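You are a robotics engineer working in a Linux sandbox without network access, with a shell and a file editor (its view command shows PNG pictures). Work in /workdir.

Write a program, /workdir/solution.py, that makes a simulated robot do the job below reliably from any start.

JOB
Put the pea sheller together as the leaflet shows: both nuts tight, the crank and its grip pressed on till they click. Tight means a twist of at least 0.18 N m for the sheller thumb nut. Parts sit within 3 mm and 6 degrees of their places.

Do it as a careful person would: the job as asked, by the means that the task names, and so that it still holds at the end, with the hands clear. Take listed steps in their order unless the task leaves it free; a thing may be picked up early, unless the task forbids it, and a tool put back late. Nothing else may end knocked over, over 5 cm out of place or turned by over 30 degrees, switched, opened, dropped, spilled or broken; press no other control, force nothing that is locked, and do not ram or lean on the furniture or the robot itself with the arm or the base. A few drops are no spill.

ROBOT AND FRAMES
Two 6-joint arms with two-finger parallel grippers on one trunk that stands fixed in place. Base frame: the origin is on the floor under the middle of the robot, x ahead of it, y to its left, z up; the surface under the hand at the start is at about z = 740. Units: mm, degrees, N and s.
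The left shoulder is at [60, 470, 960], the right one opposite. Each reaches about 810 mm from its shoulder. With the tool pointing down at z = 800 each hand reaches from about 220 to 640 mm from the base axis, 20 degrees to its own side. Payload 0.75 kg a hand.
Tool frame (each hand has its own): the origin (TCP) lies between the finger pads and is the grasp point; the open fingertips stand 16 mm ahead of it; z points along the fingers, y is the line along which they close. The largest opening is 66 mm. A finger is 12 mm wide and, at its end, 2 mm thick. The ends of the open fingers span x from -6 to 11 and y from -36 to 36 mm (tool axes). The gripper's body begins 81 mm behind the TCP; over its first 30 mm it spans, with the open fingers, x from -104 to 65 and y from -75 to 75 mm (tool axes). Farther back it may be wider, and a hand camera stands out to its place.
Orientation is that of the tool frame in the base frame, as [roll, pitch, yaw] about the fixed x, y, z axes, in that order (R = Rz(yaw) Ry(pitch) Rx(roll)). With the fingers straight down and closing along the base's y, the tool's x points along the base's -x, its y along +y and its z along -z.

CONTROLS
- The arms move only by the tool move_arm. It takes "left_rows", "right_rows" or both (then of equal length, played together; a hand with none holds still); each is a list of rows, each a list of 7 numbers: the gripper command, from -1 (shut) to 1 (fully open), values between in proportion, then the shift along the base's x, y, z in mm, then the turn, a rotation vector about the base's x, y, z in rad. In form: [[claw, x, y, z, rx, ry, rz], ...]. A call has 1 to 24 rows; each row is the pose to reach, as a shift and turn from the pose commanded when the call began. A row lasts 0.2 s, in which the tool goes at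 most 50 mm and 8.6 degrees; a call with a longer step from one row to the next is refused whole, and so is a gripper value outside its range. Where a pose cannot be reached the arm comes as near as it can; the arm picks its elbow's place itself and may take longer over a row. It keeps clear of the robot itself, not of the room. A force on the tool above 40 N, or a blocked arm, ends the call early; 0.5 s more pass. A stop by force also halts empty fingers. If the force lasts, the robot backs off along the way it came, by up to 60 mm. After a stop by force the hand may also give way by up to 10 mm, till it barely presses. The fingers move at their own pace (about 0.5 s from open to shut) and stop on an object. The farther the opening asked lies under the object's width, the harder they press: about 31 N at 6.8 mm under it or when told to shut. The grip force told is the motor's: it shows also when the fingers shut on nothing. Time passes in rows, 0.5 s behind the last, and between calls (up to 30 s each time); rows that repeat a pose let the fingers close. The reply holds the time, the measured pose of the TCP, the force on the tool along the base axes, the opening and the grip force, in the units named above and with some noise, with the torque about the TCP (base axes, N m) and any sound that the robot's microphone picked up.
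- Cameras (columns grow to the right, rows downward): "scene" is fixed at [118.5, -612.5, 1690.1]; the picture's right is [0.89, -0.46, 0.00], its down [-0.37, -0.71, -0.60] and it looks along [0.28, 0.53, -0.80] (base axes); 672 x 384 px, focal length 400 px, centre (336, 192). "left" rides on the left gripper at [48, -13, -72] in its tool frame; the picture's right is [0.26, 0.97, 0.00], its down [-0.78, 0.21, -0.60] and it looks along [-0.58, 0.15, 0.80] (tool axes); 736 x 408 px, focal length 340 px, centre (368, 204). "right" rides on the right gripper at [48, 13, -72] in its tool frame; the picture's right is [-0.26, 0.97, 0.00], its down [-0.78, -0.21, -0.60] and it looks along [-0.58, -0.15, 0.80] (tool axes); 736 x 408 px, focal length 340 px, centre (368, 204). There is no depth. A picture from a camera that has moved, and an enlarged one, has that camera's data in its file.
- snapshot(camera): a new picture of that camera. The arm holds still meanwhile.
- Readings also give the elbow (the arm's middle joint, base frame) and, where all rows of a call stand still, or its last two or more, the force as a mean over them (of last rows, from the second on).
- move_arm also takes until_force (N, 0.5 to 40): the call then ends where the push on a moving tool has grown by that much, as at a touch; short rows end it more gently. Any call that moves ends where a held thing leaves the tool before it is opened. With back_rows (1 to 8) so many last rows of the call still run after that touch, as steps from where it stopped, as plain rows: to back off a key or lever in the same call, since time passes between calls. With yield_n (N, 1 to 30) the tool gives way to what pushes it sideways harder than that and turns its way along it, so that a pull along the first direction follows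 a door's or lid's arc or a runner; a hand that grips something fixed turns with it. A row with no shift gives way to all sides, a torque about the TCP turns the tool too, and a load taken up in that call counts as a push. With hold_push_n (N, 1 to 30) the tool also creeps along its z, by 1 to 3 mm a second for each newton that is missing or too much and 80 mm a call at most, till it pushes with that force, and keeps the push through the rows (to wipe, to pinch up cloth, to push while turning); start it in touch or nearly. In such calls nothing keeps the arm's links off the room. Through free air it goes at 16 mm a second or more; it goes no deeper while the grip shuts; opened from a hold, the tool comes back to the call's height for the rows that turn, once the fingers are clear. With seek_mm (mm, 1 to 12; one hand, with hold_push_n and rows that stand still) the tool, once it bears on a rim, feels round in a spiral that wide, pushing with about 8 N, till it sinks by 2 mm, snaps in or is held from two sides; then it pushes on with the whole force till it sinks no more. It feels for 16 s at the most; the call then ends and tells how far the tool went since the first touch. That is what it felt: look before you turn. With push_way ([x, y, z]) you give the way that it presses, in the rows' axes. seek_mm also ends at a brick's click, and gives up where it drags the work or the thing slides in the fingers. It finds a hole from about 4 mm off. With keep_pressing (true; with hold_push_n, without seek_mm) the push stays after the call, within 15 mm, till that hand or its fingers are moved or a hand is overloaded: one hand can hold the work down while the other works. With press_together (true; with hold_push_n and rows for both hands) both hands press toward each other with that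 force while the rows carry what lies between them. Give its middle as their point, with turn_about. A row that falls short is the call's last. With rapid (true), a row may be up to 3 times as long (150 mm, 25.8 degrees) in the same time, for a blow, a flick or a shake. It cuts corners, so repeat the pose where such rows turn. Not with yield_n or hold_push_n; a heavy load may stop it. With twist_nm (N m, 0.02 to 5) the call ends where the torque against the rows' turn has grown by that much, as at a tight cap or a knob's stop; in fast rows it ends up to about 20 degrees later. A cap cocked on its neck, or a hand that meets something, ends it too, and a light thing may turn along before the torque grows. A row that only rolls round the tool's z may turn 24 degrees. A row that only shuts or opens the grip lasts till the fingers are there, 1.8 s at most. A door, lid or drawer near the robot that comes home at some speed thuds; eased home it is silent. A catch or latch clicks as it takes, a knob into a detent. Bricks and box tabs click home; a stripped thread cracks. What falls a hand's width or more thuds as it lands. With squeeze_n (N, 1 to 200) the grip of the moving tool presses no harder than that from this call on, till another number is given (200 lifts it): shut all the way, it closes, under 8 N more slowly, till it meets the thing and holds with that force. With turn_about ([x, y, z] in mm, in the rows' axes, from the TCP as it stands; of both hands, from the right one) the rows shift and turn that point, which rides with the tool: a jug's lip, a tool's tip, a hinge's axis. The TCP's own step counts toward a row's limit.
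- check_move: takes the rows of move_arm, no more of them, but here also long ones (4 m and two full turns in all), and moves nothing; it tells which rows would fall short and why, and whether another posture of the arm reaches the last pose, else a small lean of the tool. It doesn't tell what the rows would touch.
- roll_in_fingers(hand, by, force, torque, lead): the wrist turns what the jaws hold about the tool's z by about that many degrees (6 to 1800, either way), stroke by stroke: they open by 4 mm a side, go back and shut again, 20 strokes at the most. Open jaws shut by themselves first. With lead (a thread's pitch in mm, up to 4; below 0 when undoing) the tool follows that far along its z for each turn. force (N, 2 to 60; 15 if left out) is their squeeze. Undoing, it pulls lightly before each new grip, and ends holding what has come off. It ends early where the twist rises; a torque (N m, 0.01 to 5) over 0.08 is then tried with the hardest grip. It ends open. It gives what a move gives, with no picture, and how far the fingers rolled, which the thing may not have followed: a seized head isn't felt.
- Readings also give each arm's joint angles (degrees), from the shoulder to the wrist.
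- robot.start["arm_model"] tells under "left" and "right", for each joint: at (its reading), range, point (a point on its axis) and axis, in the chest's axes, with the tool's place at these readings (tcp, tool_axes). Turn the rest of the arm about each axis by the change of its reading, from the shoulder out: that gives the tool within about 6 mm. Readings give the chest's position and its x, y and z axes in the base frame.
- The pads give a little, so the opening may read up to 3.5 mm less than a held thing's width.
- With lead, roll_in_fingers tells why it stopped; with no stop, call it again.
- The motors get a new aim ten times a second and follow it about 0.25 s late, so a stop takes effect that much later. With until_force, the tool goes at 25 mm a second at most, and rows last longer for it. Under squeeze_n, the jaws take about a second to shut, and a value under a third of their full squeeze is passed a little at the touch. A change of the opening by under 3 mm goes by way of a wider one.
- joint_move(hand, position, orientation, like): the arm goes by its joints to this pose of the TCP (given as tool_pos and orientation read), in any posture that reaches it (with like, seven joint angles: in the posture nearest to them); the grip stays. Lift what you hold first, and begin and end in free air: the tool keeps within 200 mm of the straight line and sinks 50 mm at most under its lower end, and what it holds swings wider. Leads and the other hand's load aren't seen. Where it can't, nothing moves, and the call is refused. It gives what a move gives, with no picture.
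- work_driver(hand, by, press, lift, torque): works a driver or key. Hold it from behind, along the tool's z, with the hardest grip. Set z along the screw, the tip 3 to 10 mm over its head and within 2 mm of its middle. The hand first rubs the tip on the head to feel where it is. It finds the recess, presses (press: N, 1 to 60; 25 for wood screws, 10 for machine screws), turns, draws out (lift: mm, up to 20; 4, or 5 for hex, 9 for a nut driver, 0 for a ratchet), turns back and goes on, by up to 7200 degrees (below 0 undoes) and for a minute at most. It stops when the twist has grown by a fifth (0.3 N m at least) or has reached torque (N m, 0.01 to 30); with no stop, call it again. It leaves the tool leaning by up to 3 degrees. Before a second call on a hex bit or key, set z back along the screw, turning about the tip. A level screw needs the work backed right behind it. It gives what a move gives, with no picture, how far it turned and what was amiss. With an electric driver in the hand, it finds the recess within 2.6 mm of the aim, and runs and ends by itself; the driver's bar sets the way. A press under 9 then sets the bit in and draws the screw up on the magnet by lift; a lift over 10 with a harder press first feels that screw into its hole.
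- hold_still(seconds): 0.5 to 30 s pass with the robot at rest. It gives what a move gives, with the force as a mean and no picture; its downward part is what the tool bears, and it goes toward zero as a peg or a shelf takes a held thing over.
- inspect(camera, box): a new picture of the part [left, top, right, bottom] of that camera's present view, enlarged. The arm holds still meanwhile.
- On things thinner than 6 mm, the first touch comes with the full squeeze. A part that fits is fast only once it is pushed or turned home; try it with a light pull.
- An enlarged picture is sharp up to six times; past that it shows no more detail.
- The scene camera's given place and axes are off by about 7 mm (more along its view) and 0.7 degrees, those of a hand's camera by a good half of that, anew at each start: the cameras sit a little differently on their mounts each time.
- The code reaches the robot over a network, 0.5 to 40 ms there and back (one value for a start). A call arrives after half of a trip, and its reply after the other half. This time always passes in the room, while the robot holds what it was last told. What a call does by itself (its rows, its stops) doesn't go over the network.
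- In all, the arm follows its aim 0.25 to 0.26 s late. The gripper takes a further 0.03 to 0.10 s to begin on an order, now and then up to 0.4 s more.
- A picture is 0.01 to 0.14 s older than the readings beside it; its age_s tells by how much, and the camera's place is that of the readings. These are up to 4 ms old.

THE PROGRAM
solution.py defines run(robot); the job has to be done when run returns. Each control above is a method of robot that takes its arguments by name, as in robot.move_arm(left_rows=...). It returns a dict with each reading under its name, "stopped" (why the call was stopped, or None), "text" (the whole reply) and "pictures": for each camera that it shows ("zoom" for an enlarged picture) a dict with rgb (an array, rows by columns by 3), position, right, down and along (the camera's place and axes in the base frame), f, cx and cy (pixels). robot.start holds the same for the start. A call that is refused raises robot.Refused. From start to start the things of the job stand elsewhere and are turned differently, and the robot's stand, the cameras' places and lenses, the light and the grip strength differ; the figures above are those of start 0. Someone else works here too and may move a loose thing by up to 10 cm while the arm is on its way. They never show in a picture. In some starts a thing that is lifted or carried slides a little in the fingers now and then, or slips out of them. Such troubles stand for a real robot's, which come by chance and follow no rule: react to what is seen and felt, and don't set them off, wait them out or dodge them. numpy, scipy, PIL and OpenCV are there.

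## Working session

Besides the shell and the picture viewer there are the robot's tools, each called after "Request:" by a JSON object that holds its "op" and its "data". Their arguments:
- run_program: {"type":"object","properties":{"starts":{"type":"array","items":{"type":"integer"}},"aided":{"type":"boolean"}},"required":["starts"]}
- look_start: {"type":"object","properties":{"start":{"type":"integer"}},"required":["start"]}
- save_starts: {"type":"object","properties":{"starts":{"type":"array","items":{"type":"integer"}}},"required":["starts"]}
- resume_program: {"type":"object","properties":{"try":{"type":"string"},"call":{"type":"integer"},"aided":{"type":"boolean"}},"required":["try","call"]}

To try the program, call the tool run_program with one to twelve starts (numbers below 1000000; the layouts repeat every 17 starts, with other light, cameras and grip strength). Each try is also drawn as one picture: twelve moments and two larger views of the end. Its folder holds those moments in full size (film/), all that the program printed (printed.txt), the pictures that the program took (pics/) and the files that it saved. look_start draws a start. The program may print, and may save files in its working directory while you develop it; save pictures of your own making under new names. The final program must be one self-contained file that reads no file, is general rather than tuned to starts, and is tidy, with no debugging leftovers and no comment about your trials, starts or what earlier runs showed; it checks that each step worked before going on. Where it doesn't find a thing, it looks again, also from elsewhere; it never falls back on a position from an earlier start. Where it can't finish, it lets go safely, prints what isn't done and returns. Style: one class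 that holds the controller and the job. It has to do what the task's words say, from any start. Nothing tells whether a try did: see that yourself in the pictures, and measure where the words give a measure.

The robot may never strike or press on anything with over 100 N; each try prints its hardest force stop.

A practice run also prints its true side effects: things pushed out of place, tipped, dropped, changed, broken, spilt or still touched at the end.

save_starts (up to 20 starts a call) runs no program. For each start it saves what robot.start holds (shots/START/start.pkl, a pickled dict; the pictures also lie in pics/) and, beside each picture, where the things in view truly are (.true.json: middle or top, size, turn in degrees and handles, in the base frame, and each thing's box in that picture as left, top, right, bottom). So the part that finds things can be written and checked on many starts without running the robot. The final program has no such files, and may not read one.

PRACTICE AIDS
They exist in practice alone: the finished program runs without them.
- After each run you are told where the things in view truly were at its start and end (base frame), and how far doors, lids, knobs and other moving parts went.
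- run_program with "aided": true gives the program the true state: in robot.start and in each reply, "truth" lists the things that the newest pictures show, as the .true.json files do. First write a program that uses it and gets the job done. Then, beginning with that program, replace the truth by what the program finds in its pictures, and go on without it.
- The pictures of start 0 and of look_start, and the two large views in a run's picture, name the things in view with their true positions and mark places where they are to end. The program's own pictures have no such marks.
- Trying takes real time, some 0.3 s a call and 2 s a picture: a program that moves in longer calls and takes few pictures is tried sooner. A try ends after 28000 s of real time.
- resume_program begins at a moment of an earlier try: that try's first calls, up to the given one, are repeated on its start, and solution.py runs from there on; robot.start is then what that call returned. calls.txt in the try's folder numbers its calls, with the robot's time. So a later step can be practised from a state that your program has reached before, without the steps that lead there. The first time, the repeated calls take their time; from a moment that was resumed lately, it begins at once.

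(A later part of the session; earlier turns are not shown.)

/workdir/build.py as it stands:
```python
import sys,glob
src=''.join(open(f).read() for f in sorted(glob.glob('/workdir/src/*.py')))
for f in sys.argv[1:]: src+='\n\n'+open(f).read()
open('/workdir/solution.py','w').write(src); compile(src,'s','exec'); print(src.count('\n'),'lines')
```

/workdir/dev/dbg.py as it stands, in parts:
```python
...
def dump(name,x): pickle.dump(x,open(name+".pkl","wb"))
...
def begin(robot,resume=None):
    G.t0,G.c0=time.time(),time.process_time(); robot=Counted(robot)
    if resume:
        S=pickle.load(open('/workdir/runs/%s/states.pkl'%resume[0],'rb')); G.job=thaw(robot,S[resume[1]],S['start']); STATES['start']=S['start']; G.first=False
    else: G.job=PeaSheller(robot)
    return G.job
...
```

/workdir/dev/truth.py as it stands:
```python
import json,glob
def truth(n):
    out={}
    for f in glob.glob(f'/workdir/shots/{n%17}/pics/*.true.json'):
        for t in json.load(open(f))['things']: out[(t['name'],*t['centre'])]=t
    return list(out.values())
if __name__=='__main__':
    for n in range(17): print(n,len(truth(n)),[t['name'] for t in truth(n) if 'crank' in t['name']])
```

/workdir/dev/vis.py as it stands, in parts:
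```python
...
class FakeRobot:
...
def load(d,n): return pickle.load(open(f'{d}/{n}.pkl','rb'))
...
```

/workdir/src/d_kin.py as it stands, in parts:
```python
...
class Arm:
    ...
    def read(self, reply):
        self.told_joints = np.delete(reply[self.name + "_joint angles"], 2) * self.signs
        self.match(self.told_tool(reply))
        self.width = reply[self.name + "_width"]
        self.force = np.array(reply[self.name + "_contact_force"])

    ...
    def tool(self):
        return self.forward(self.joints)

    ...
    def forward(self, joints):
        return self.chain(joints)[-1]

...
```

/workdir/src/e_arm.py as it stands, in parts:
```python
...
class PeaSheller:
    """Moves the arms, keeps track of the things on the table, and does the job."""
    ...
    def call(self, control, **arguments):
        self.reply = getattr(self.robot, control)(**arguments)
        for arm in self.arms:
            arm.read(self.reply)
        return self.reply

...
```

Request:
{"op": "run_program", "data": {"starts": [0,3,5,12,14,15]}}

```text
start 0: the program ran to its end; ended at 667 s after 596 calls; force stops 0; side effects: none; picture: runs/015_start0/film.png
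truly, at the start (base frame, mm): sheller frame middle [366.0, 42.0, 822.0], turned 86.0 degrees; bronze bearing fork middle [443.0, 428.0, 773.0], turned -78.0 degrees; black pressure block middle [278.0, 320.0, 757.0], turned 76.0 degrees; roller spring middle [336.0, 244.0, 758.0], turned 102.0 degrees; tin pod guide middle [513.0, -118.0, 754.0], turned 3.0 degrees; bronze bearing fork middle [374.0, 163.0, 764.0], turned -1.0 degrees; black pressure block middle [519.0, 229.0, 761.0], turned -68.0 degrees; roller spring middle [349.0, 510.0, 749.0], turned -177.0 degrees; tin pod guide middle [565.0, -230.0, 763.0], turned -90.0 degrees; white pea catcher middle [319.0, -194.0, 764.0], turned 77.0 degrees; yellow hull catcher middle [557.0, 61.0, 755.0], turned 71.0 degrees; green drive roller middle [565.0, 328.0, 766.0], turned -176.0 degrees; cream top roller middle [500.0, 340.0, 766.0], turned -167.0 degrees; blue bridge plate middle [475.0, -442.0, 759.0], turned 62.0 degrees; sheller thumb nut middle [494.0, 170.0, 753.0], turned -76.0 degrees; sheller thumb nut middle [469.0, 234.0, 757.0], turned -173.0 degrees
truly, at the end (base frame, mm): sheller frame middle [348.0, 30.0, 822.0], turned 90.0 degrees; bronze bearing fork middle [349.0, 92.0, 824.0], turned 90.0 degrees; black pressure block middle [348.0, 92.0, 861.0], turned 90.0 degrees; roller spring middle [335.0, 244.0, 758.0], turned 102.0 degrees; tin pod guide middle [513.0, -118.0, 754.0], turned 3.0 degrees; bronze bearing fork middle [348.0, -33.0, 824.0], turned 90.0 degrees; black pressure block middle [348.0, -33.0, 861.0], turned -90.0 degrees; tin pod guide middle [565.0, -230.0, 763.0], turned -90.0 degrees; white pea catcher middle [411.0, 31.0, 767.0], turned 89.0 degrees; yellow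 hull catcher middle [285.0, 29.0, 767.0], turned 90.0 degrees; green drive roller middle [348.0, 42.0, 813.0], turned 180.0 degrees; cream top roller middle [349.0, 29.0, 843.0], turned -1.0 degrees; blue bridge plate middle [475.0, -442.0, 759.0], turned 62.0 degrees; sheller thumb nut middle [494.0, 170.0, 753.0], turned -76.0 degrees; sheller thumb nut middle [468.0, 234.0, 757.0], turned -173.0 degrees; sheller crank middle [378.0, -378.0, 763.0], turned 92.0 degrees
setback: the frame isn't where it was

start 3: the program ran to its end; ended at 344 s after 303 calls; force stops 0; side effects: none; picture: runs/015_start3/film.png
truly, at the start (base frame, mm): sheller frame middle [535.0, 75.0, 822.0], turned -90.0 degrees; bronze bearing fork middle [565.0, 185.0, 755.0], turned 4.0 degrees; black pressure block middle [426.0, 338.0, 761.0], turned -77.0 degrees; roller spring middle [326.0, 208.0, 749.0], turned -88.0 degrees; tin pod guide middle [362.0, -71.0, 761.0], turned 85.0 degrees; bronze bearing fork middle [677.0, 385.0, 764.0], turned 162.0 degrees; black pressure block middle [316.0, 289.0, 752.0], turned -154.0 degrees; roller spring middle [469.0, 197.0, 749.0], turned -142.0 degrees; tin pod guide middle [597.0, -334.0, 763.0], turned -90.0 degrees; white pea catcher middle [346.0, -385.0, 762.0], turned 124.0 degrees; yellow hull catcher middle [468.0, -155.0, 764.0], turned -90.0 degrees; green drive roller middle [615.0, 378.0, 766.0], turned 180.0 degrees; cream top roller middle [550.0, 390.0, 766.0], turned -180.0 degrees; blue bridge plate middle [457.0, -363.0, 761.0], turned 77.0 degrees; sheller thumb nut middle [350.0, 160.0, 748.0], turned -27.0 degrees; sheller thumb nut middle [348.0, 104.0, 748.0], turned 61.0 degrees
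truly, at the end (base frame, mm): sheller frame middle [535.0, 75.0, 822.0], turned -90.0 degrees; bronze bearing fork middle [524.0, 271.0, 764.0], turned -30.0 degrees; black pressure block middle [426.0, 338.0, 761.0], turned -77.0 degrees; roller spring middle [369.0, 219.0, 749.0], turned 1.0 degrees; tin pod guide middle [362.0, -71.0, 761.0], turned 85.0 degrees; bronze bearing fork middle [677.0, 385.0, 764.0], turned 162.0 degrees; black pressure block middle [316.0, 289.0, 752.0], turned -154.0 degrees; roller spring middle [453.0, 253.0, 758.0], turned -177.0 degrees; tin pod guide middle [597.0, -334.0, 763.0], turned -90.0 degrees; white pea catcher middle [346.0, -385.0, 762.0], turned 124.0 degrees; yellow hull catcher middle [468.0, -155.0, 764.0], turned -90.0 degrees; green drive roller middle [615.0, 378.0, 766.0], turned 180.0 degrees; cream top roller middle [550.0, 390.0, 766.0], turned 180.0 degrees; blue bridge plate middle [457.0, -363.0, 761.0], turned 77.0 degrees; sheller thumb nut middle [425.0, 284.0, 757.0], turned 168.0 degrees; sheller thumb nut middle [383.0, 257.0, 757.0], turned 62.0 degrees
setback: the frame isn't where it was

start 5: the program ran to its end; ended at 154 s after 149 calls; force stops 0; side effects: none; picture: runs/015_start5/film.png
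truly, at the start (base frame, mm): sheller frame middle [514.0, 1.0, 822.0], turned -78.0 degrees; bronze bearing fork middle [311.0, 123.0, 764.0], turned 113.0 degrees; black pressure block middle [381.0, 287.0, 761.0], turned 11.0 degrees; roller spring middle [555.0, 205.0, 758.0], turned -173.0 degrees; tin pod guide middle [393.0, -190.0, 763.0], turned -60.0 degrees; bronze bearing fork middle [528.0, 155.0, 764.0], turned 1.0 degrees; black pressure block middle [371.0, 430.0, 761.0], turned -122.0 degrees; roller spring middle [393.0, 481.0, 749.0], turned -133.0 degrees; tin pod guide middle [565.0, -230.0, 763.0], turned -90.0 degrees; white pea catcher middle [405.0, -326.0, 764.0], turned 102.0 degrees; yellow hull catcher middle [319.0, 20.0, 755.0], turned -141.0 degrees; green drive roller middle [565.0, 328.0, 766.0], turned 179.0 degrees; cream top roller middle [500.0, 340.0, 766.0], turned 129.0 degrees; blue bridge plate middle [559.0, -423.0, 760.0], turned -92.0 degrees; sheller thumb nut middle [442.0, 298.0, 757.0], turned 67.0 degrees; sheller thumb nut middle [478.0, 132.0, 748.0], turned 57.0 degrees
truly, at the end (base frame, mm): sheller frame middle [514.0, 1.0, 822.0], turned -78.0 degrees; bronze bearing fork middle [311.0, 123.0, 764.0], turned 113.0 degrees; black pressure block middle [381.0, 287.0, 761.0], turned 11.0 degrees; tin pod guide middle [393.0, -190.0, 763.0], turned -60.0 degrees; bronze bearing fork middle [528.0, 155.0, 764.0], turned 1.0 degrees; black pressure block middle [371.0, 430.0, 761.0], turned -122.0 degrees; white pea catcher middle [405.0, -326.0, 764.0], turned 102.0 degrees; yellow hull catcher middle [319.0, 20.0, 755.0], turned -141.0 degrees; cream top roller middle [500.0, 340.0, 766.0], turned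 129.0 degrees; blue bridge plate middle [559.0, -423.0, 760.0], turned -92.0 degrees; sheller thumb nut middle [478.0, 133.0, 748.0], turned 51.0 degrees; sheller crank middle [426.0, -469.0, 754.0], turned 136.0 degrees; black crank grip middle [504.0, -125.0, 760.0], turned -90.0 degrees; sheller roller board middle [450.0, 320.0, 759.0], turned -90.0 degrees; pea sheller leaflet middle [753.0, 25.0, 873.0], turned -87.0 degrees; sheller guide board middle [450.0, -280.0, 759.0], turned -90.0 degrees
setback: the thumb nut has left the fingers

start 12: the program ran to its end; ended at 391 s after 339 calls; force stops 0; side effects: pea catcher is still touched; picture: runs/015_start12/film.png
truly, at the start (base frame, mm): sheller frame middle [485.0, 25.0, 822.0], turned -90.0 degrees; bronze bearing fork middle [481.0, 239.0, 773.0], turned 118.0 degrees; black pressure block middle [289.0, 459.0, 758.0], turned -140.0 degrees; roller spring middle [351.0, 162.0, 747.0], turned 180.0 degrees; tin pod guide middle [360.0, -374.0, 763.0], turned -78.0 degrees; bronze bearing fork middle [322.0, 529.0, 764.0], turned 140.0 degrees; black pressure block middle [545.0, 528.0, 752.0], turned -104.0 degrees; tin pod guide middle [564.0, -164.0, 763.0], turned -71.0 degrees; white pea catcher middle [327.0, -91.0, 755.0], turned -71.0 degrees; yellow hull catcher middle [312.0, -223.0, 764.0], turned 161.0 degrees; green drive roller middle [552.0, 336.0, 766.0], turned 150.0 degrees; cream top roller middle [486.0, 345.0, 766.0], turned 126.0 degrees; blue bridge plate middle [537.0, -369.0, 761.0], turned 113.0 degrees; sheller thumb nut middle [419.0, 201.0, 757.0], turned -90.0 degrees; sheller crank middle [442.0, -103.0, 754.0], turned -137.0 degrees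; black crank grip middle [329.0, 10.0, 760.0], turned 53.0 degrees
truly, at the end (base frame, mm): sheller frame middle [341.0, 92.0, 822.0], turned -92.0 degrees; black pressure block middle [289.0, 459.0, 758.0], turned -140.0 degrees; tin pod guide middle [360.0, -374.0, 763.0], turned -78.0 degrees; bronze bearing fork middle [322.0, 529.0, 764.0], turned 140.0 degrees; black pressure block middle [545.0, 528.0, 752.0], turned -104.0 degrees; roller spring middle [335.0, 205.0, 758.0], turned -71.0 degrees; tin pod guide middle [564.0, -164.0, 763.0], turned -71.0 degrees; white pea catcher middle [327.0, -91.0, 784.0], turned -30.0 degrees; yellow hull catcher middle [312.0, -223.0, 764.0], turned 161.0 degrees; green drive roller middle [552.0, 336.0, 766.0], turned 177.0 degrees; cream top roller middle [486.0, 345.0, 766.0], turned 170.0 degrees; blue bridge plate middle [537.0, -369.0, 761.0], turned 113.0 degrees; sheller thumb nut middle [287.0, 200.0, 757.0], turned -157.0 degrees; sheller thumb nut middle [419.0, 201.0, 757.0], turned -90.0 degrees; sheller crank middle [442.0, -103.0, 754.0], turned -137.0 degrees; black crank grip middle [410.0, -90.0, 760.0], turned 22.0 degrees
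setback: no clear way for the arm

start 14: the program ran to its end; ended at 187 s after 207 calls; force stops 0; side effects: none; picture: runs/015_start14/film.png
truly, at the start (base frame, mm): sheller frame middle [512.0, 165.0, 822.0], turned 149.0 degrees; bronze bearing fork middle [407.0, 629.0, 764.0], turned 135.0 degrees; black pressure block middle [315.0, 348.0, 752.0], turned 103.0 degrees; roller spring middle [465.0, 318.0, 747.0], turned -171.0 degrees; tin pod guide middle [545.0, -80.0, 763.0], turned -90.0 degrees; bronze bearing fork middle [340.0, 213.0, 764.0], turned 121.0 degrees; black pressure block middle [470.0, 443.0, 761.0], turned -82.0 degrees; roller spring middle [333.0, 302.0, 749.0], turned 75.0 degrees; tin pod guide middle [615.0, -80.0, 763.0], turned -90.0 degrees; white pea catcher middle [362.0, -57.0, 764.0], turned -42.0 degrees; yellow hull catcher middle [468.0, -55.0, 764.0], turned -90.0 degrees; green drive roller middle [615.0, 478.0, 766.0], turned 178.0 degrees; cream top roller middle [550.0, 490.0, 766.0], turned -169.0 degrees; blue bridge plate middle [530.0, -285.0, 759.0], turned -66.0 degrees; sheller thumb nut middle [330.0, 562.0, 752.0], turned 64.0 degrees; sheller thumb nut middle [343.0, 430.0, 757.0], turned -2.0 degrees
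truly, at the end (base frame, mm): sheller frame middle [512.0, 165.0, 822.0], turned 149.0 degrees; bronze bearing fork middle [407.0, 629.0, 764.0], turned 135.0 degrees; black pressure block middle [315.0, 348.0, 752.0], turned 103.0 degrees; tin pod guide middle [545.0, -80.0, 763.0], turned -90.0 degrees; bronze bearing fork middle [340.0, 213.0, 764.0], turned 121.0 degrees; black pressure block middle [470.0, 443.0, 761.0], turned -82.0 degrees; roller spring middle [333.0, 302.0, 749.0], turned 75.0 degrees; tin pod guide middle [615.0, -80.0, 763.0], turned -90.0 degrees; white pea catcher middle [362.0, -57.0, 764.0], turned -42.0 degrees; yellow hull catcher middle [468.0, -55.0, 764.0], turned -90.0 degrees; green drive roller middle [615.0, 478.0, 766.0], turned 178.0 degrees; cream top roller middle [550.0, 490.0, 766.0], turned -169.0 degrees; blue bridge plate middle [530.0, -285.0, 759.0], turned -66.0 degrees; sheller thumb nut middle [330.0, 562.0, 752.0], turned 64.0 degrees; sheller thumb nut middle [343.0, 430.0, 757.0], turned -2.0 degrees; sheller crank middle [363.0, -313.0, 754.0], turned 168.0 degrees
setback: the hands can't both reach the frame

start 15: the program ran to its end; ended at 134 s after 127 calls; force stops 0; side effects: none; picture: runs/015_start15/film.png
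truly, at the start (base frame, mm): sheller frame middle [368.0, 166.0, 822.0], turned -87.0 degrees; bronze bearing fork middle [265.0, 502.0, 764.0], turned 178.0 degrees; black pressure block middle [406.0, 412.0, 761.0], turned -5.0 degrees; roller spring middle [382.0, 519.0, 758.0], turned -119.0 degrees; tin pod guide middle [567.0, 119.0, 754.0], turned 126.0 degrees; bronze bearing fork middle [578.0, 600.0, 764.0], turned -149.0 degrees; black pressure block middle [291.0, 639.0, 752.0], turned -7.0 degrees; roller spring middle [631.0, 450.0, 749.0], turned 3.0 degrees; tin pod guide middle [565.0, -130.0, 763.0], turned -90.0 degrees; white pea catcher middle [319.0, 4.0, 755.0], turned -9.0 degrees; yellow hull catcher middle [418.0, -105.0, 764.0], turned -90.0 degrees; green drive roller middle [565.0, 428.0, 766.0], turned 172.0 degrees; cream top roller middle [500.0, 440.0, 766.0], turned 128.0 degrees; blue bridge plate middle [466.0, -369.0, 757.0], turned -118.0 degrees; sheller thumb nut middle [268.0, 443.0, 748.0], turned -40.0 degrees; sheller thumb nut middle [478.0, 312.0, 757.0], turned 60.0 degrees
truly, at the end (base frame, mm): sheller frame middle [368.0, 166.0, 822.0], turned -87.0 degrees; bronze bearing fork middle [265.0, 502.0, 764.0], turned 178.0 degrees; tin pod guide middle [567.0, 119.0, 754.0], turned 126.0 degrees; bronze bearing fork middle [578.0, 600.0, 764.0], turned -149.0 degrees; roller spring middle [631.0, 450.0, 749.0], turned 3.0 degrees; tin pod guide middle [565.0, -130.0, 763.0], turned -90.0 degrees; white pea catcher middle [370.0, 17.0, 755.0], turned -9.0 degrees; yellow hull catcher middle [418.0, -105.0, 764.0], turned -90.0 degrees; green drive roller middle [565.0, 428.0, 766.0], turned 172.0 degrees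; cream top roller middle [500.0, 440.0, 766.0], turned 128.0 degrees; blue bridge plate middle [466.0, -369.0, 757.0], turned -118.0 degrees; sheller thumb nut middle [268.0, 443.0, 748.0], turned -40.0 degrees; sheller thumb nut middle [478.0, 312.0, 757.0], turned 60.0 degrees; sheller crank middle [267.0, -263.0, 754.0], turned 75.0 degrees; black crank grip middle [347.0, -271.0, 769.0], turned 44.0 degrees; sheller guide board middle [450.0, -180.0, 759.0], turned -90.0 degrees
setback: the white pea catcher has moved
```

```bash
cd /workdir && grep -v "^  *File\|^    " runs/015_start0/o.txt | cut -c1-200 | head -150
```

```text
===== [236 242s] surveyed cpu 103 wall 544
missing []
[239 249s]   sight 0.54 686 [ 0.1  0.   0.  -0.   0.8  0.1] v 180
[245 255s]   settle False [-1.7 -2.4  0.9] [0.1 0.  0.2] n 3
[248 265s]   sight 0.61 1927 [ 0.   0.  -0.  -0.5  0.4 -0.1] v 181
[264 282s]   sight 0.59 738 [-0.  -0.   0.   0.3 -0.2  0.1] v 182
[265 282s]   sight 0.63 1803 [-0.   0.   0.  -0.1 -0.6  0.1] v 183
[265 282s] tow from [364.   44.8 740.4] 86.67 goal [345.   33.  740.4] got [345.5  32.1 740.7] 90.38
===== [265 282s] white pea catcher cpu 112 wall 581
[269 291s] prepare white pea catcher right at [ 318.1 -194.1  764.5] moved [-0.3 -0.4  0.3] tilt 0.4 m 0.83 w 2.8 way [-0.3  0.  -1. ] spot None v 184
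[276 299s] pick width 1.9 fit 0.75 552.5 [ 1.   2.6 -1.6] hold-nom [-0.  -0.2  0.   0.4  0.   0.7]
[277 299s] gauge 0.63 372 d [-0.  -0.2  0.4  0.7 -0.  -1. ] w 1.9 v 186
[279 307s]   sight 0.66 157 [-0.  -0.   0.   0.4 -0.1 -0. ] v 187
[280 307s] gauge 0.6 372 d [-0.   0.1  0.   0.  -0.   0. ] w 1.9 v 188
[289 314s]   settle False [ 2.3 -4.1  1.9] [ 0.6 -0.8  0.1] n 8
[290 316s] push short 0.26 err [-0.5 -1.5  0.3] [ 0.2 -0.2  0.2] F [ 2.3  1.4 11.7] calls 1
[293 319s] push short 1.37 err [ 0.6 -1.6  1.4] [ 0.3 -0.3  0. ] F [-6.7 -9.   8.6] calls 3
[299 324s]   sight 0.57 1618 [ 0.   0.1  0.  -0.8  0.1 -0.2] v 190
[300 324s] misfit white pea catcher 0.64 1.56 2.4 v 191
===== [300 324s] yellow hull catcher cpu 119 wall 625
[304 333s] prepare yellow hull catcher left at [554.4  65.4 754.9] moved [ 0.3  2.7 -0.1] tilt 0.3 m 0.85 w 2.8 way [ 0.  -0.5 -0.9] spot [395.2 298.3 749.6] v 192
[313 346s] pick width 2.2 fit 0.62 635.0 [ 0.5  1.2 -1.1] hold-nom [-0.  -0.3  0.  -0.4  0.  -0.2]
[314 346s] gauge 0.62 490 d [-0.2  0.1 -0.2  0.1 -0.2 -1.3] w 2.2 v 194
[316 350s] gauge 0.5 498 d [-0.5 -0.1 -0.5  0.2  0.3 -0.2] w 2.2 v 195
[318 353s]   settle True [-0.1 -1.1  0.4] [ 0.1 -0.1 -0.1] n 1
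[320 355s] push short 0.69 err [-0.3 -0.5  0.7] [ 0.  -0.   0.1] F [-3.7  3.4  7.3] calls 2
[326 364s] prepare yellow hull catcher left at [394.8 298.  764.6] moved [-0.7  0.1  0.7] tilt 0.5 m 0.84 w 2.8 way [ 0.  0. -1.] spot None v 196
[336 374s] pick width 1.7 fit 0.73 667.5 [ 0.4 -0.2 -1.9] hold-nom [-0.   0.5 -0.   0.3  0.  -0.2]
[337 374s] gauge 0.7 468 d [ 0.1  0.1 -0.2  0.6  0.1 -0.5] w 1.7 v 198
[339 386s]   sight 0.62 370 [ 0.  -0.   0.   0.2  0.2 -0.4] v 199
[340 386s] gauge 0.72 468 d [-0.2  0.2 -0.2 -0.1 -0.  -0.1] w 1.7 v 200
[349 393s]   settle True [ 0.4 -0.2  0.5] [0.4 0.  0.3] n 8
[351 395s] push short 0.45 err [-0.  -1.4  0.4] [-0.1 -0.4  0.1] F [-2.4  6.3  5. ] calls 2
[354 397s] push short 0.84 err [-0.8 -1.5  0.8] [-0.2 -0.2 -0. ] F [-3.7  7.7  9.3] calls 3
[361 404s]   sight 0.62 2657 [-0.  -0.  -0.1  0.7 -0.2 -0.2] v 202
[362 404s] misfit yellow hull catcher 0.59 2.36 4.39 v 203
===== [362 404s] bearing fork cpu 134 wall 706
[364 408s] prepare bearing fork left at [370.  167.1 764.9] moved [ 1.4  2.2 -0.3] tilt 0.1 m 0.74 w 20 way [ 0.  -0.3 -1. ] spot None v 204
[374 419s] pick width 18.9 fit 0.74 573.0 [ 0.5 -1.3 -1.5] hold-nom [-0.   0.3 -0.   0.3  0.  -0. ]
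[375 419s] gauge 0.77 424 d [-0.2  0.2  0.3 -0.8  0.2 -0.5] w 18.9 v 206
[377 425s]   sight 0.63 1764 [-0.   0.  -0.  -0.1 -0.1  0.1] v 207
[378 425s] gauge 0.71 422 d [ 0.1  0.1  0.1 -0.1  0.   0.3] w 18.9 v 208
[386 433s]   settle True [-0.3  0.7 -0.2] [0.2 0.3 0.3] n 7
[388 436s] push short 4.44 err [-3.3 -1.   4.4] [ 0.9 -0.5  0.3] F [ 3.2 -8.5  2.7] calls 2
[390 437s]   sight 0.63 1782 [-0.  -0.  -0.   0.1 -0.3  0.1] v 209
[391 437s] gauge 0.69 423 d [-0.2  0.5 -0.1 -0.   0.   0. ] w 18.9 v 210
[400 446s]   settle False [-1.5  0.4  1.5] [0.4 0.8 0.1] n 8
[402 449s] push short 4.55 err [-2.3 -1.4  4.6] [ 1.2 -0.5 -0.3] F [-2.2  4.3  3.9] calls 2
[408 454s]   settle True [-0.2  0.2  0.9] [0.3 0.2 0.1] n 4
[410 456s] push short -3.71 err [-0.5 -0.1 -3.7] [ 0.4 -0.1  0.1] F [ 3.9 -7.7  2.9] calls 2
[412 460s] push short 0.04 err [-0.6 -0.3  0. ] [ 0.4 -0.2  0.1] F [-3.2  4.8 -0.2] calls 2
[419 466s]   sight 0.59 1853 [ 0.  -0.   0.  -0.1  0.3 -0. ] v 212
[420 466s] misfit bearing fork 0.71 2.29 1.19 v 213
===== [420 466s] bearing fork cpu 141 wall 773
[422 471s] prepare bearing fork left at [436.  432.4 773.8] moved [-0.5 -0.1  0. ] tilt 0.3 m 0.78 w 20 way [ 0.  0. -1.] spot None v 214
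[433 482s] pick width 18.9 fit 0.68 594.0 [ 0.7  0.4 -1.1] hold-nom [-0.  -0.4 -0.  -2.   0.  -1.1]
[434 482s] gauge 0.71 398 d [-0.4  0.5  0.6 -0.4  0.2 -0.3] w 18.9 v 216
[437 491s]   sight 0.54 1894 [ 0.  -0.  -0.  -0.2 -0.  -0. ] v 217
[438 491s] gauge 0.75 399 d [-0.1 -0.2 -0.4  0.3 -0.1 -0.4] w 18.9 v 218
[447 498s]   settle True [ 0.9 -0.4 -0.7] [0.7 0.6 0.1] n 8
[448 500s] push short -0.97 err [-0.7 -0.2 -1. ] [ 0.2  0.3 -0.1] F [-0.1 -0.6  2. ] calls 1
[450 504s] push short -0.05 err [-0.1  0.1 -0. ] [-0.1  0.2  0. ] F [-4.   6.2  2.9] calls 2
[457 510s]   sight 0.59 1668 [-0.  -0.   0.   0.3 -0.3 -0. ] v 220
[458 510s] misfit bearing fork 0.75 1.03 0.35 v 221
===== [458 510s] green roller cpu 146 wall 814
[460 516s] prepare green roller left at [560.  333.6 766.5] moved [-1.3  2.1 -0. ] tilt 90.2 m 0.74 w 30 way [-1.   0.  -0.3] spot None v 222
[468 524s]   settle False [-1.  -5.3  3. ] [-0.7 -0.3  0.1] n 4
[473 530s] pick width 29.2 fit 0.73 592.0 [-0.2 -0.  -1.7] hold-nom [-0.  -0.2  0.  -0.2  0.  -0.1]
[474 530s] gauge 0.77 499 d [ 0.   0.5 -0.1  0.8  0.2 -1. ] w 29.2 v 224
[477 540s]   sight 0.48 423 [-0.1 -0.   0.1 -0.3 -0.8 -0.2] v 225
[478 540s] gauge 0.75 497 d [ 0.   0.1 -0.   0.   0.  -0.1] w 29.2 v 226
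[483 546s]   settle True [-0.3  0.1  0.4] [-0.2 -0.   0.1] n 4
[484 547s] push short 0.49 err [-0.2  0.7  0.5] [-0.2  0.2  0.1] F [ 1.  -1.3  0. ] calls 1
[486 550s] push short -0.32 err [-0.   0.2 -0.3] [-0.1  0.2  0.2] F [-5.7  6.3  0.9] calls 2
[493 556s]   sight 0.56 2220 [ 0.   0.   0.  -0.1  0.1  0.1] v 228
[494 556s] misfit green roller 0.73 1.6 0.81 v 229
===== [494 556s] cream roller cpu 153 wall 851
[496 561s] prepare cream roller left at [494.2 345.  766.9] moved [-1.9  1.6  0.5] tilt 90.1 m 0.73 w 30 way [-1.  0. -0.] spot None v 230
[505 570s] pick width 29.2 fit 0.73 493.0 [ 0.2 -0.3 -0.4] hold-nom [-0.  -0.4 -0.   0.9  0.  -0.4]
[506 570s] gauge 0.6 488 d [-0.  -0.3 -0.1 -0.2 -0.  -0.2] w 29.2 v 232
[508 575s]   sight 0.47 448 [ 0.   0.  -0.  -0.2  0.2 -0.1] v 233
[509 575s] gauge 0.73 488 d [-0.   0.4 -0.   0.2 -0.1 -0.5] w 29.2 v 234
[513 579s]   settle True [-0.5 -0.4 -0.4] [ 0.1 -0.3 -0.1] n 3
[515 582s] push short -0.19 err [ 0.9 -0.7 -0.2] [ 0.1 -0.  -0. ] F [ 0.2 -0.8  0. ] calls 2
[517 583s] push short 0.49 err [-0.8 -1.   0.5] [ 0.3  0.5 -0.1] F [-0.4  0.9  0.1] calls 2
[524 590s]   sight 0.5 2236 [ 0.  -0.1 -0.   0.5  0.4 -0. ] v 236
[525 590s] misfit cream roller 0.64 1.58 0.24 v 237
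===== [525 590s] pressure block cpu 159 wall 885
[527 594s] prepare pressure block left at [512.3 233.7 761.7] moved [-3.3  1.6  0.2] tilt 0.4 m 0.79 w 20 way [ 0.   0.3 -1. ] spot None v 238
[535 604s] pick width 18.9 fit 0.69 343.2 [ 1.1  0.8 -0.8] hold-nom [-0.  -0.5  0.   0.5 -0.   1. ]
[536 604s] gauge 0.61 251 d [ 0.8  1.2 -0.5 -0.1  0.2  0.1] w 18.9 v 240
[538 607s]   sight 0.59 1072 [ 0.   0.1 -0.  -0.4  0.5 -0.2] v 241
[539 607s] gauge 0.62 250 d [ 0.2 -0.6  0.2  0.1  0.  -0. ] w 18.9 v 242
[548 615s]   settle False [-0.5  0.9  1.8] [-0.5  1.   0.2] n 8
[550 619s] push short 7.18 err [-4.  -1.7  7.2] [ 1.3 -0.9 -0.1] F [-4.6  7.7  9.6] calls 2
[552 620s]   sight 0.6 1069 [-0.   0.   0.   0.3 -0.2 -0. ] v 243
[553 620s] gauge 0.6 257 d [-1.2  0.9  0.2  0.8 -0.1  2.5] w 18.9 v 244
[558 625s]   settle True [0.5 0.4 1. ] [-0.3  0.3  0.2] n 4
[559 627s] push short -1.06 err [ 0.2 -1.1 -1.1] [0.  0.  0.3] F [-1.4  1.9  0.5] calls 1
[560 629s] push short 0.11 err [-0.3 -1.   0.1] [-0.  -0.1  0.2] F [-0.3 -1.   5. ] calls 1
[567 634s]   sight 0.6 1488 [ 0.  -0.1 -0.   0.5  0.3  0.1] v 246
[568 634s] misfit pressure block 0.67 0.8 2.58 v 247
===== [568 634s] pressure block cpu 165 wall 936
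[570 638s] prepare pressure block left at [270.  321.7 757.2] moved [-2.  -0.2 -0.6] tilt 20.5 m 0.76 w 20 way [ 0.   0.3 -1. ] spot None v 248
[578 648s] pick width 19.0 fit 0.7 254.4 [ 0.8 -0.1 -0.5] hold-nom [ 0.   0.5  0.   0.3 -0.  -0.5]
[579 648s] gauge 0.62 247 d [-1.3 -0.8 -0.3 -0.7  0.2 -2.1] w 19.0 v 250
[581 653s]   sight 0.43 838 [ 0.  -0.1  0.   0.4  0.3 -0.3] v 251
[582 653s] gauge 0.6 248 d [-0.1 -0.4 -0.2 -0.1 -0.  -0.1] w 19.0 v 252
[585 656s]   settle True [-0.  -0.5  0.1] [-0.1  0.   0.1] n 2
[587 658s] push short -0.22 err [-0.1 -0.8 -0.2] [ 0.3 -0.2  0.1] F [0.7 0.1 2.1] calls 2
[589 661s] push short 0.28 err [-0.3 -1.   0.3] [ 0.2 -0.2  0.1] F [ 1.9 -0.4  7.5] calls 2
[596 667s]   sight 0.41 1120 None v 254
Traceback (most recent call last):
<run_path>.Setback: the frame isn't where it was

===== [596 667s] end cpu 170 wall 974
```

```bash
cd /workdir && for n in 3 5 12 14 15; do echo "#### $n"; grep -v "^  *File\|^    " runs/015_start$n/o.txt | grep -v "gauge 0.[5-9]\|settle True\|push short [-01]" | cut -c1-190 | tail -22; done
```

```text
#### 3
===== [174 166s] surveyed cpu 95 wall 475
missing []
[176 173s] prepare thumb nut left at [346.4 103.  749.1] moved [ 1.3 -0.6 -0.2] tilt 1.2 m 0.87 w 26 way [ 0.  0. -1.] spot [382.1 260.7 749. ] v 143
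[188 188s] pick width 25.1 fit 0.73 226.8 [-0.3  2.   5.1] hold-nom [-0.   0.1 -0.  -1.3 -0.   0.1]
[195 194s] push short 3.75 err [-0.4  0.1  3.8] [-0.2 -0.1 -0.2] F [-5.8  3.8 13.5] calls 2
[201 202s] prepare bearing fork left at [563.8 185.2 755.1] moved [ 1.5 -0.3 -0.3] tilt 89.5 m 0.66 w 20 way [ 0.  -0.9  0.5] spot [536.  294.6 764. ] v 147
[210 212s]   settle False [2.8 6.2 6.6] [ 0.1 -0.2  0.7] n 3
[212 214s] pick width 18.8 fit 0.75 523.5 [ 0.2 -0.6 -0.6] hold-nom [-0.   0.2 -0.   6.1  0.   4.1]
[224 230s] prepare thumb nut left at [348.3 159.2 749.6] moved [ 1.5 -2.3  0.9] tilt 5.2 m 0.83 w 26 way [ 0.  0. -1.] spot [421.1 282.4 749. ] v 151
[236 244s] pick width 26.3 fit 0.58 226.8 [0.1 1.4 3.3] hold-nom [ 0.  -0.5 -0.  -0.7  0.  -0.4]
[244 257s] push short 2.33 err [-0.1  2.5  2.3] [ 0.2  0.4 -0.2] F [-4.3  1.7 13.5] calls 2
[250 269s] prepare spring left at [467.1 198.1 749.8] moved [-0.1  2.4  1. ] tilt 11.4 m 0.64 w 13 way [ 0.  0. -1.] spot [455.4 253.9 748.5] v 155
[263 286s] pick width 13.4 fit 0.5 134.0 [-1.1 -0.1  1.9] hold-nom [-0.   0.2 -0.   0.6  0.   0.7]
[274 304s] prepare spring left at [324.4 209.1 748.8] moved [0.4 0.3 0. ] tilt 2.5 m 0.72 w 13 way [ 0.  0. -1.] spot [366.8 219.8 739.5] v 159
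[282 317s] pick width 13.1 fit 0.63 134.0 [-0.2  0.1 -0.6] hold-nom [ 0.   0.3 -0.   0.1  0.   0.5]
[294 334s]   sight 0.63 1837 [ 0.1  0.   0.  -0.9  0.3  0.2] v 163
[303 344s]   sight 0.39 1689 None v 164
Traceback (most recent call last):
<run_path>.Setback: the frame isn't where it was

===== [303 344s] end cpu 143 wall 659
#### 5
===== [138 131s] surveyed cpu 73 wall 386
missing []
[140 143s] prepare thumb nut left at [474.9 132.3 748.9] moved [ 0.3 -3.2  0.1] tilt 0.9 m 0.75 w 26 way [-0.3  0.  -1. ] spot [466.3 213.2 749.3] v 109
[149 154s] pick width 0.0 fit 0.73 187.2 [0.2 1.2 1.9] hold-nom [ 0.   0.2 -0.   0.   0.  -0.5]
Traceback (most recent call last):
<run_path>.Setback: the thumb nut has left the fingers

===== [149 154s] end cpu 78 wall 421
#### 12
missing []
[217 186s] prepare white pea catcher right at [329.1 -91.3 755.6] moved [-1.9  1.1  0.1] tilt 0.7 m 0.83 w 2.8 way [ 0.  0. -1.] spot [331.9 -87.5 740.6] v 173
[225 196s] pick width 2.1 fit 0.64 585.0 [ 0.6 -0.1 -1.6] hold-nom [-0.   0.2 -0.   0.7  0.   0.2]
[242 239s] prepare crank grip right at [330.6  10.5 760.4] moved [-1.1  2.4 -0.6] tilt 0.7 m 0.78 w 22 way [-0.3  0.  -1. ] spot [411.5 -89.6 740.6] v 179
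[249 252s] pick width 20.0 fit 0.64 315.6 [ 1.5 -0.2 -0. ] hold-nom [-0.   0.1 -0.   0.1 -0.   0.2]
[260 274s] prepare spring left at [286.7  81.9 749.7] moved [-1.3 -2.7 -0.1] tilt 6.7 m 0.63 w 13 way [ 0.  0. -1.] spot [341.2 203.3 749.1] v 183
[268 290s] pick width 13.3 fit 0.51 135.0 [-0.4 -0.   0.5] hold-nom [-0.  -0.1  0.   0.2 -0.  -0. ]
[280 309s] prepare spring left at [356.7 160.3 747. ] moved [ 1.5  0.1 -2.4] tilt 91.1 m 0.64 w 13 way [-1.  0. -0.] spot [384.5 229.5 756.1] v 187
[291 324s] pick width 12.3 fit 0.48 135.0 [-0.2  0.8 -1.5] hold-nom [-0.  -0.2  0.   1.4 -0.  -0.5]
[292 324s] gauge 0.47 93 d [ 0.  -4.   0.5 -0.4 -0.1 -0.7] w 12.3 v 189
[302 342s]   sight 0.58 1581 [ 0.   0.1  0.  -0.4 -0.1  0. ] v 191
[310 352s]   sight 0.55 1904 [-0.1  0.   0.1 -0.1 -0.1 -0.4] v 192
[325 375s]   sight 0.59 1882 [ 0.   0.  -1.8  1.5  1.8  0. ] v 193
[326 375s]   sight 0.62 1910 [-0.   0.   0.1 -0.8 -0.2 -0.3] v 194
[326 375s] tow from [488.9  22.4 740.6] -90.66 goal [345.   93.  740.6] got [345.1  91.5 740.4] -92.65
===== [326 375s] white pea catcher cpu 157 wall 715
[330 382s] prepare white pea catcher right at [329.6 -88.3 755.4] moved [-1.5  0.3  1.4] tilt 0.4 m 0.83 w 2.8 way [ 0.  0. -1.] spot None v 195
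[338 391s] pick width 1.6 fit 0.71 422.5 [ 0.5 -1.  -1.1] hold-nom [-0.   0.1  0.   0.6  0.  -0.7]
Traceback (most recent call last):
<run_path>.Setback: no clear way for the arm

===== [339 391s] end cpu 164 wall 734
#### 14
===== [207 182s] surveyed cpu 95 wall 511
missing []
Traceback (most recent call last):
<run_path>.Setback: the hands can't both reach the frame

===== [207 182s] end cpu 100 wall 517
#### 15
===== [122 119s] surveyed cpu 64 wall 323
missing []
===== [122 119s] white pea catcher cpu 64 wall 323
[124 131s] prepare white pea catcher left at [315.    3.6 755. ] moved [-0.1  0.3 -0.2] tilt 0.5 m 0.79 w 2.8 way [ 0.  0. -1.] spot None v 96
Traceback (most recent call last):
<run_path>.Setback: the white pea catcher has moved

===== [127 134s] end cpu 66 wall 349
```

```bash
cd /workdir && cat > dev/mv.py <<'E'
exec(open('/workdir/dev/vis.py').read())
M=load(sys.argv[1],'moves'); a,b=int(sys.argv[2]),int(sys.argv[3])
for m in M:
    if a<=m['call']<=b: print(m['call'],m['h'][0],'F' if m['free'] else '-','want',m['path'][-1]-m['q0'],'did',m['q1']-m['q0'],'lead',m['a1']+m['off']-m['q1'],'sag',m['sag'])
print(m['q1'])
E
python3 dev/mv.py runs/015_start0 278 290;python3 dev/mv.py runs/015_start0 391 401; python3 dev/mv.py runs/015_start0 463 469
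```

```text
278 r F want [ 11.26  44.69 -83.88  -8.05  38.53   9.8 ] did [ 11.3   45.22 -84.18  -8.45  38.73  10.51] lead [ 0.38 -0.19  0.46 -0.49 -0.8   0.17] sag [ 0.34  0.34 -0.21 -0.99 -0.33  0.98]
281 r F want [-0.02  0.06  0.85  0.42 -1.43 -0.86] did [ 0.01  0.01  1.9   0.27 -2.08 -0.9 ] lead [ 0.27 -0.14 -0.6  -0.34 -0.15  0.21] sag [ 0.3  -0.19  0.1  -0.59 -0.53  0.27]
282 r F want [ 0.    0.   -0.99  0.    0.62  0.2 ] did [ 0.02  0.16 -1.59  0.07  0.99  0.23] lead [ 0.28 -1.84 -0.4  -0.56 -0.18  0.37] sag [ 0.3  -0.16 -0.64 -0.49 -0.08  0.3 ]
283 r F want [ 0.    0.    0.18  0.    0.   -0.22] did [ 0.1  -0.13  0.58 -0.03 -0.35 -0.16] lead [ 0.2  -1.55 -0.26 -0.45  0.01  0.12] sag [ 0.3  -0.16 -0.22 -0.49 -0.34  0.28]
284 r F want [-0.12  0.    0.    0.    0.    0.  ] did [ 0.02  0.14 -0.36  0.01  0.09 -0.04] lead [ 0.08 -1.82 -0.14 -0.49 -0.42  0.28] sag [ 0.3  -0.16 -0.5  -0.49 -0.34  0.24]
285 r F want [-0.14  0.    0.    0.    0.19  0.  ] did [-0.04 -0.07  0.09  0.09 -0.09 -0.07] lead [ 0.01 -1.62 -0.59 -0.57  0.21  0.31] sag [ 0.2  -0.16 -0.5  -0.49 -0.34  0.24]
286 r F want [-0.13  0.    0.    0.    0.23  0.  ] did [ 0.02 -0.1   0.15 -0.07 -0.13  0.03] lead [-0.11 -1.59 -0.65 -0.41  0.49  0.21] sag [ 0.12 -0.16 -0.5  -0.49 -0.14  0.24]
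287 r F want [-0.12  0.    0.    0.    0.26  0.  ] did [-0.17  0.22 -1.71 -0.19  1.65  0.04] lead [-0.01 -1.9   1.21 -0.29 -1.02  0.2 ] sag [ 0.02 -0.16 -0.5  -0.49  0.11  0.24]
288 r F want [ 0.    0.    1.42  0.31 -1.21  0.  ] did [-0.16  0.09 -0.34  0.35 -0.41  0.08] lead [ 0.21 -1.78  1.62 -0.43 -1.93  0.16] sag [ 0.05 -0.16 -0.5  -0.49 -0.87  0.24]
289 r F want [ 0.14  0.    1.57  0.   -0.64  0.  ] did [ 0.01 -0.17  1.64  0.   -1.68 -0.14] lead [ 0.26 -1.51  1.02 -0.52 -0.66  0.37] sag [ 0.05 -0.16  0.73 -0.51 -1.42  0.24]
290 r - want [ 0.16  0.75  0.82  0.02 -0.59 -0.16] did [ 0.03  0.54  1.24  0.05 -1.08 -0.09] lead [ 0.36  0.06  0.62 -0.55 -0.48  0.07] sag [ 0.14 -0.16  0.68 -0.51 -0.7   0.24]
[-46.69  33.41  68.02 -12.56  88.45 -44.83]
392 l - want [-0.15 -0.34  3.06  0.68 -2.84 -0.84] did [-0.08 -0.62  2.96  0.66 -3.07 -0.62] lead [-0.03 -2.41 -0.79 -0.11  0.42  0.11] sag [ 0.12  0.14 -1.25 -0.23  0.46  0.42]
393 l F want [-0.06  0.34  0.    0.    0.32 -0.18] did [ 0.03  0.   -0.25 -0.17  0.39  0.12] lead [-0.05  0.48 -1.   -0.06  0.66  0.02] sag [ 0.12  0.14 -1.25 -0.23  0.46  0.42]
394 l F want [ 0.    0.45  0.    0.    0.12 -0.18] did [-0.03  0.72 -0.04  0.    0.34  0.04] lead [ 0.09  0.1  -1.21 -0.23  0.45 -0.11] sag [ 0.06  0.38 -1.25 -0.23  0.41  0.21]
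395 l F want [ 0.   -0.25  0.    0.   -0.19 -0.21] did [ 0.04 -0.02 -0.78 -0.29 -0.12  0.04] lead [ 0.02 -2.88 -0.47  0.06 -0.09 -0.29] sag [ 0.06  0.19 -1.25 -0.23  0.25  0.06]
396 l F want [0.09 0.15 0.   0.   0.57 0.  ] did [ 0.06  0.3  -0.48 -0.11  0.73 -0.16] lead [ 0.16 -0.12 -0.77 -0.12  0.31  0.04] sag [ 0.06  0.03 -1.25 -0.23  0.2  -0.12]
397 l F want [0.07 0.   0.26 0.   0.   0.22] did [ 0.02  0.08 -0.23 -0.05  0.05  0.08] lead [ 0.2  -1.57 -0.4  -0.18  0.04  0.13] sag [ 0.07 -0.07 -1.25 -0.23  0.09 -0.12]
398 l F want [0.06 0.   0.4  0.   0.   0.19] did [ 0.02  0.02 -0.03 -0.12 -0.02 -0.05] lead [ 0.22 -1.51 -0.12 -0.11  0.11  0.33] sag [ 0.1  -0.07 -0.91 -0.23  0.09 -0.02]
399 l F want [0.09 0.   0.42 0.   0.   0.31] did [ 0.07  0.03  0.97 -0.1  -0.48  0.36] lead [ 0.23 -1.52 -0.8  -0.13  0.57  0.2 ] sag [ 0.13 -0.07 -0.6  -0.23  0.09  0.15]
400 l F want [ 0.07 -0.39  0.    0.    0.    0.  ] did [ 0.01 -0.52 -0.06 -0.08 -0.11  0.  ] lead [ 0.29 -2.78 -0.93 -0.15  0.2   0.12] sag [ 0.15 -0.07 -0.99 -0.23  0.09  0.12]
401 l - want [-0.29 -0.11  2.66  1.02 -2.35 -1.14] did [-0.13 -0.6   2.12  0.81 -2.43 -0.98] lead [-0.05 -2.33 -0.09  0.08 -0.09 -0.14] sag [ 0.19  0.02 -0.99 -0.23  0.09  0.12]
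[-46.69  33.41  68.02 -12.56  88.45 -44.83]
464 l F want [ 0.41  1.54  0.61  0.35 -2.58  0.25] did [ 0.45  1.77  0.55  0.19 -2.35  0.29] lead [ 0.07  0.31 -0.69  0.79 -0.78  0.1 ] sag [ 0.03  0.54 -1.11  0.53 -0.28  0.04]
465 l F want [ 0.   -0.24  0.    0.   -0.16  0.  ] did [ 0.06 -0.04 -0.5  -0.05 -0.19  0.31] lead [-0.06 -2.47 -0.57  0.69 -0.68 -0.3 ] sag [ 0.01  0.38 -1.07  0.64 -0.44  0.01]
466 l F want [-0.07  0.    0.    0.    0.63 -0.13] did [-0.02 -0.05 -0.39  0.08  0.86 -0.  ] lead [-0.13 -1.03 -0.68  0.56 -0.37 -0.22] sag [ 0.01  0.24 -1.07  0.64 -0.42  0.01]
467 l F want [ 0.    0.    0.75  0.   -0.72 -0.17] did [ 0.02  0.03 -0.32 -0.03  0.05  0.1 ] lead [-0.05 -1.11  0.37  0.68 -1.61 -0.46] sag [-0.03  0.24 -1.07  0.64 -0.57 -0.08]
468 l F want [ 0.    0.    1.03  0.   -0.72 -0.24] did [ 0.01  0.05  0.16  0.13 -0.85 -0.01] lead [-0.04 -1.14  0.91  0.52 -1.25 -0.6 ] sag [-0.03  0.24 -0.32  0.64 -1.11 -0.28]
469 l - want [ 0.46  1.54  2.17  0.38 -2.94 -0.69] did [ 0.52  1.67  2.61  0.41 -3.44 -0.76] lead [-0.01  0.12  0.21  0.71 -0.79 -0.46] sag [-0.03  0.24  0.29  0.64 -1.02 -0.43]
[-46.69  33.41  68.02 -12.56  88.45 -44.83]
```

```bash
cd /workdir && cat > dev/mv2.py <<'E'
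exec(open('/workdir/dev/vis.py').read())
M=load(sys.argv[1],'moves'); h=sys.argv[2]; M=[m for m in M if m['h'][0]==h]
W,H=1500,150; im=np.full((H*7,W,3),255,np.uint8); j=PeaSheller(FakeRobot(0)); arm=j.arms[h=='r']
xs=np.linspace(20,W-10,len(M))
for k in range(6):
    for v in (-1,0,1): cv2.line(im,(0,int(H*k+H/2-v*H/(6 if k==1 else 4)-(H/4 if k==1 else 0))),(W,int(H*k+H/2-v*H/(6 if k==1 else 4)-(H/4 if k==1 else 0))),(200,200,200) if v else (120,120,120))
    for x,m in zip(xs,M):
        l=(m['a1']+m['off']-m['q1'])[k]; d=(m['q1']-m['q0'])[k]; last=m['path'][-1][k]-(m['path'][0][k] if len(m['path'])>1 else m['q0'][k])
        big=np.abs(m['q1']-m['q0']).max()>8
        s=np.sign(last) if big else (np.sign(d) if abs(d)>.15 else 0)
        cv2.circle(im,(int(x),int(H*k+H/2-l*H/(6 if k==1 else 4)-(H/4 if k==1 else 0))),4 if big else 2,{1:(255,0,0),-1:(0,0,255),0:(0,160,0)}[int(s)],-1)
for x,m in zip(xs,M): cv2.circle(im,(int(x),int(H*7-(arm.forward(m['q1'])[2,3]-740)/3)),2,(0,0,0) if m['load'] is None else (255,0,255),-1)
for x,m in list(zip(xs,M))[::15]: cv2.putText(im,str(m['call']),(int(x),H*6+12),0,.4,(0,0,0))
Image.fromarray(im).save('v/a.png')
E
python3 dev/mv2.py runs/015_start0 l
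```

```text
(no output)
```

View /workdir/v/a.png

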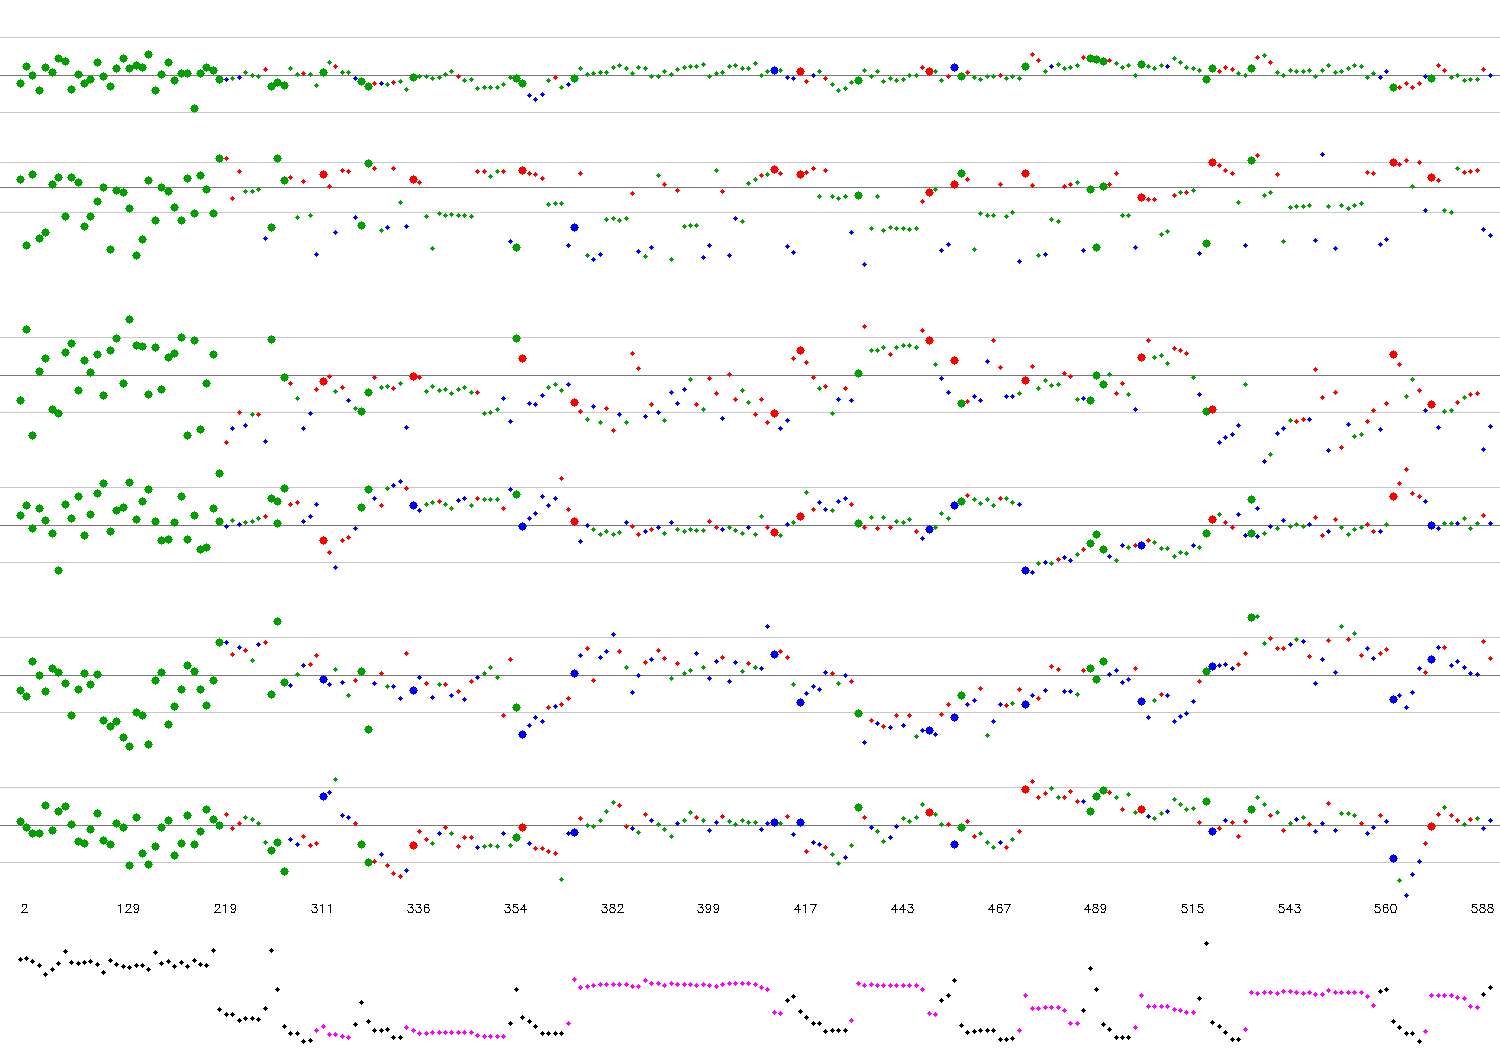

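```bash
cd /workdir && cat > dev/e7.py <<'E'
def run(robot):
    j=begin(robot); arm=j.arms[0]; R=[]
    def rec(tag): R.append((tag,j.reply['t'],arm.told_joints.copy(),arm.tool.copy()))
    def go(*rows): j.call('move_arm',left_rows=[[1,*r,0,0,0] for r in rows])
    go((10,0,-30),(20,0,-60),(30,0,-90)); rec('s')
    for k in range(25): go((0,0,0)); rec('A')
    for k in range(25): j.call('hold_still',seconds=1); rec('B')
    for k in range(30):
        go(*[(0,0,z) for z in (15,30,24,18,12,6,0)]); rec('C')
    for k in range(30):
        go(*[(0,0,z) for z in (-15,-30,-24,-18,-12,-6,0)]); rec('D')
    for k in range(40):
        go((0,0,-1)); rec('E')
    for k in range(30):
        go((1,0,0)); rec('F')
    for k in range(30):
        go((0,1,0)); rec('G')
    dump('R',R); print(j.reply['text'][:900])
E
python3 build.py dev/dbg.py dev/e7.py
```

```text
2056 lines
```

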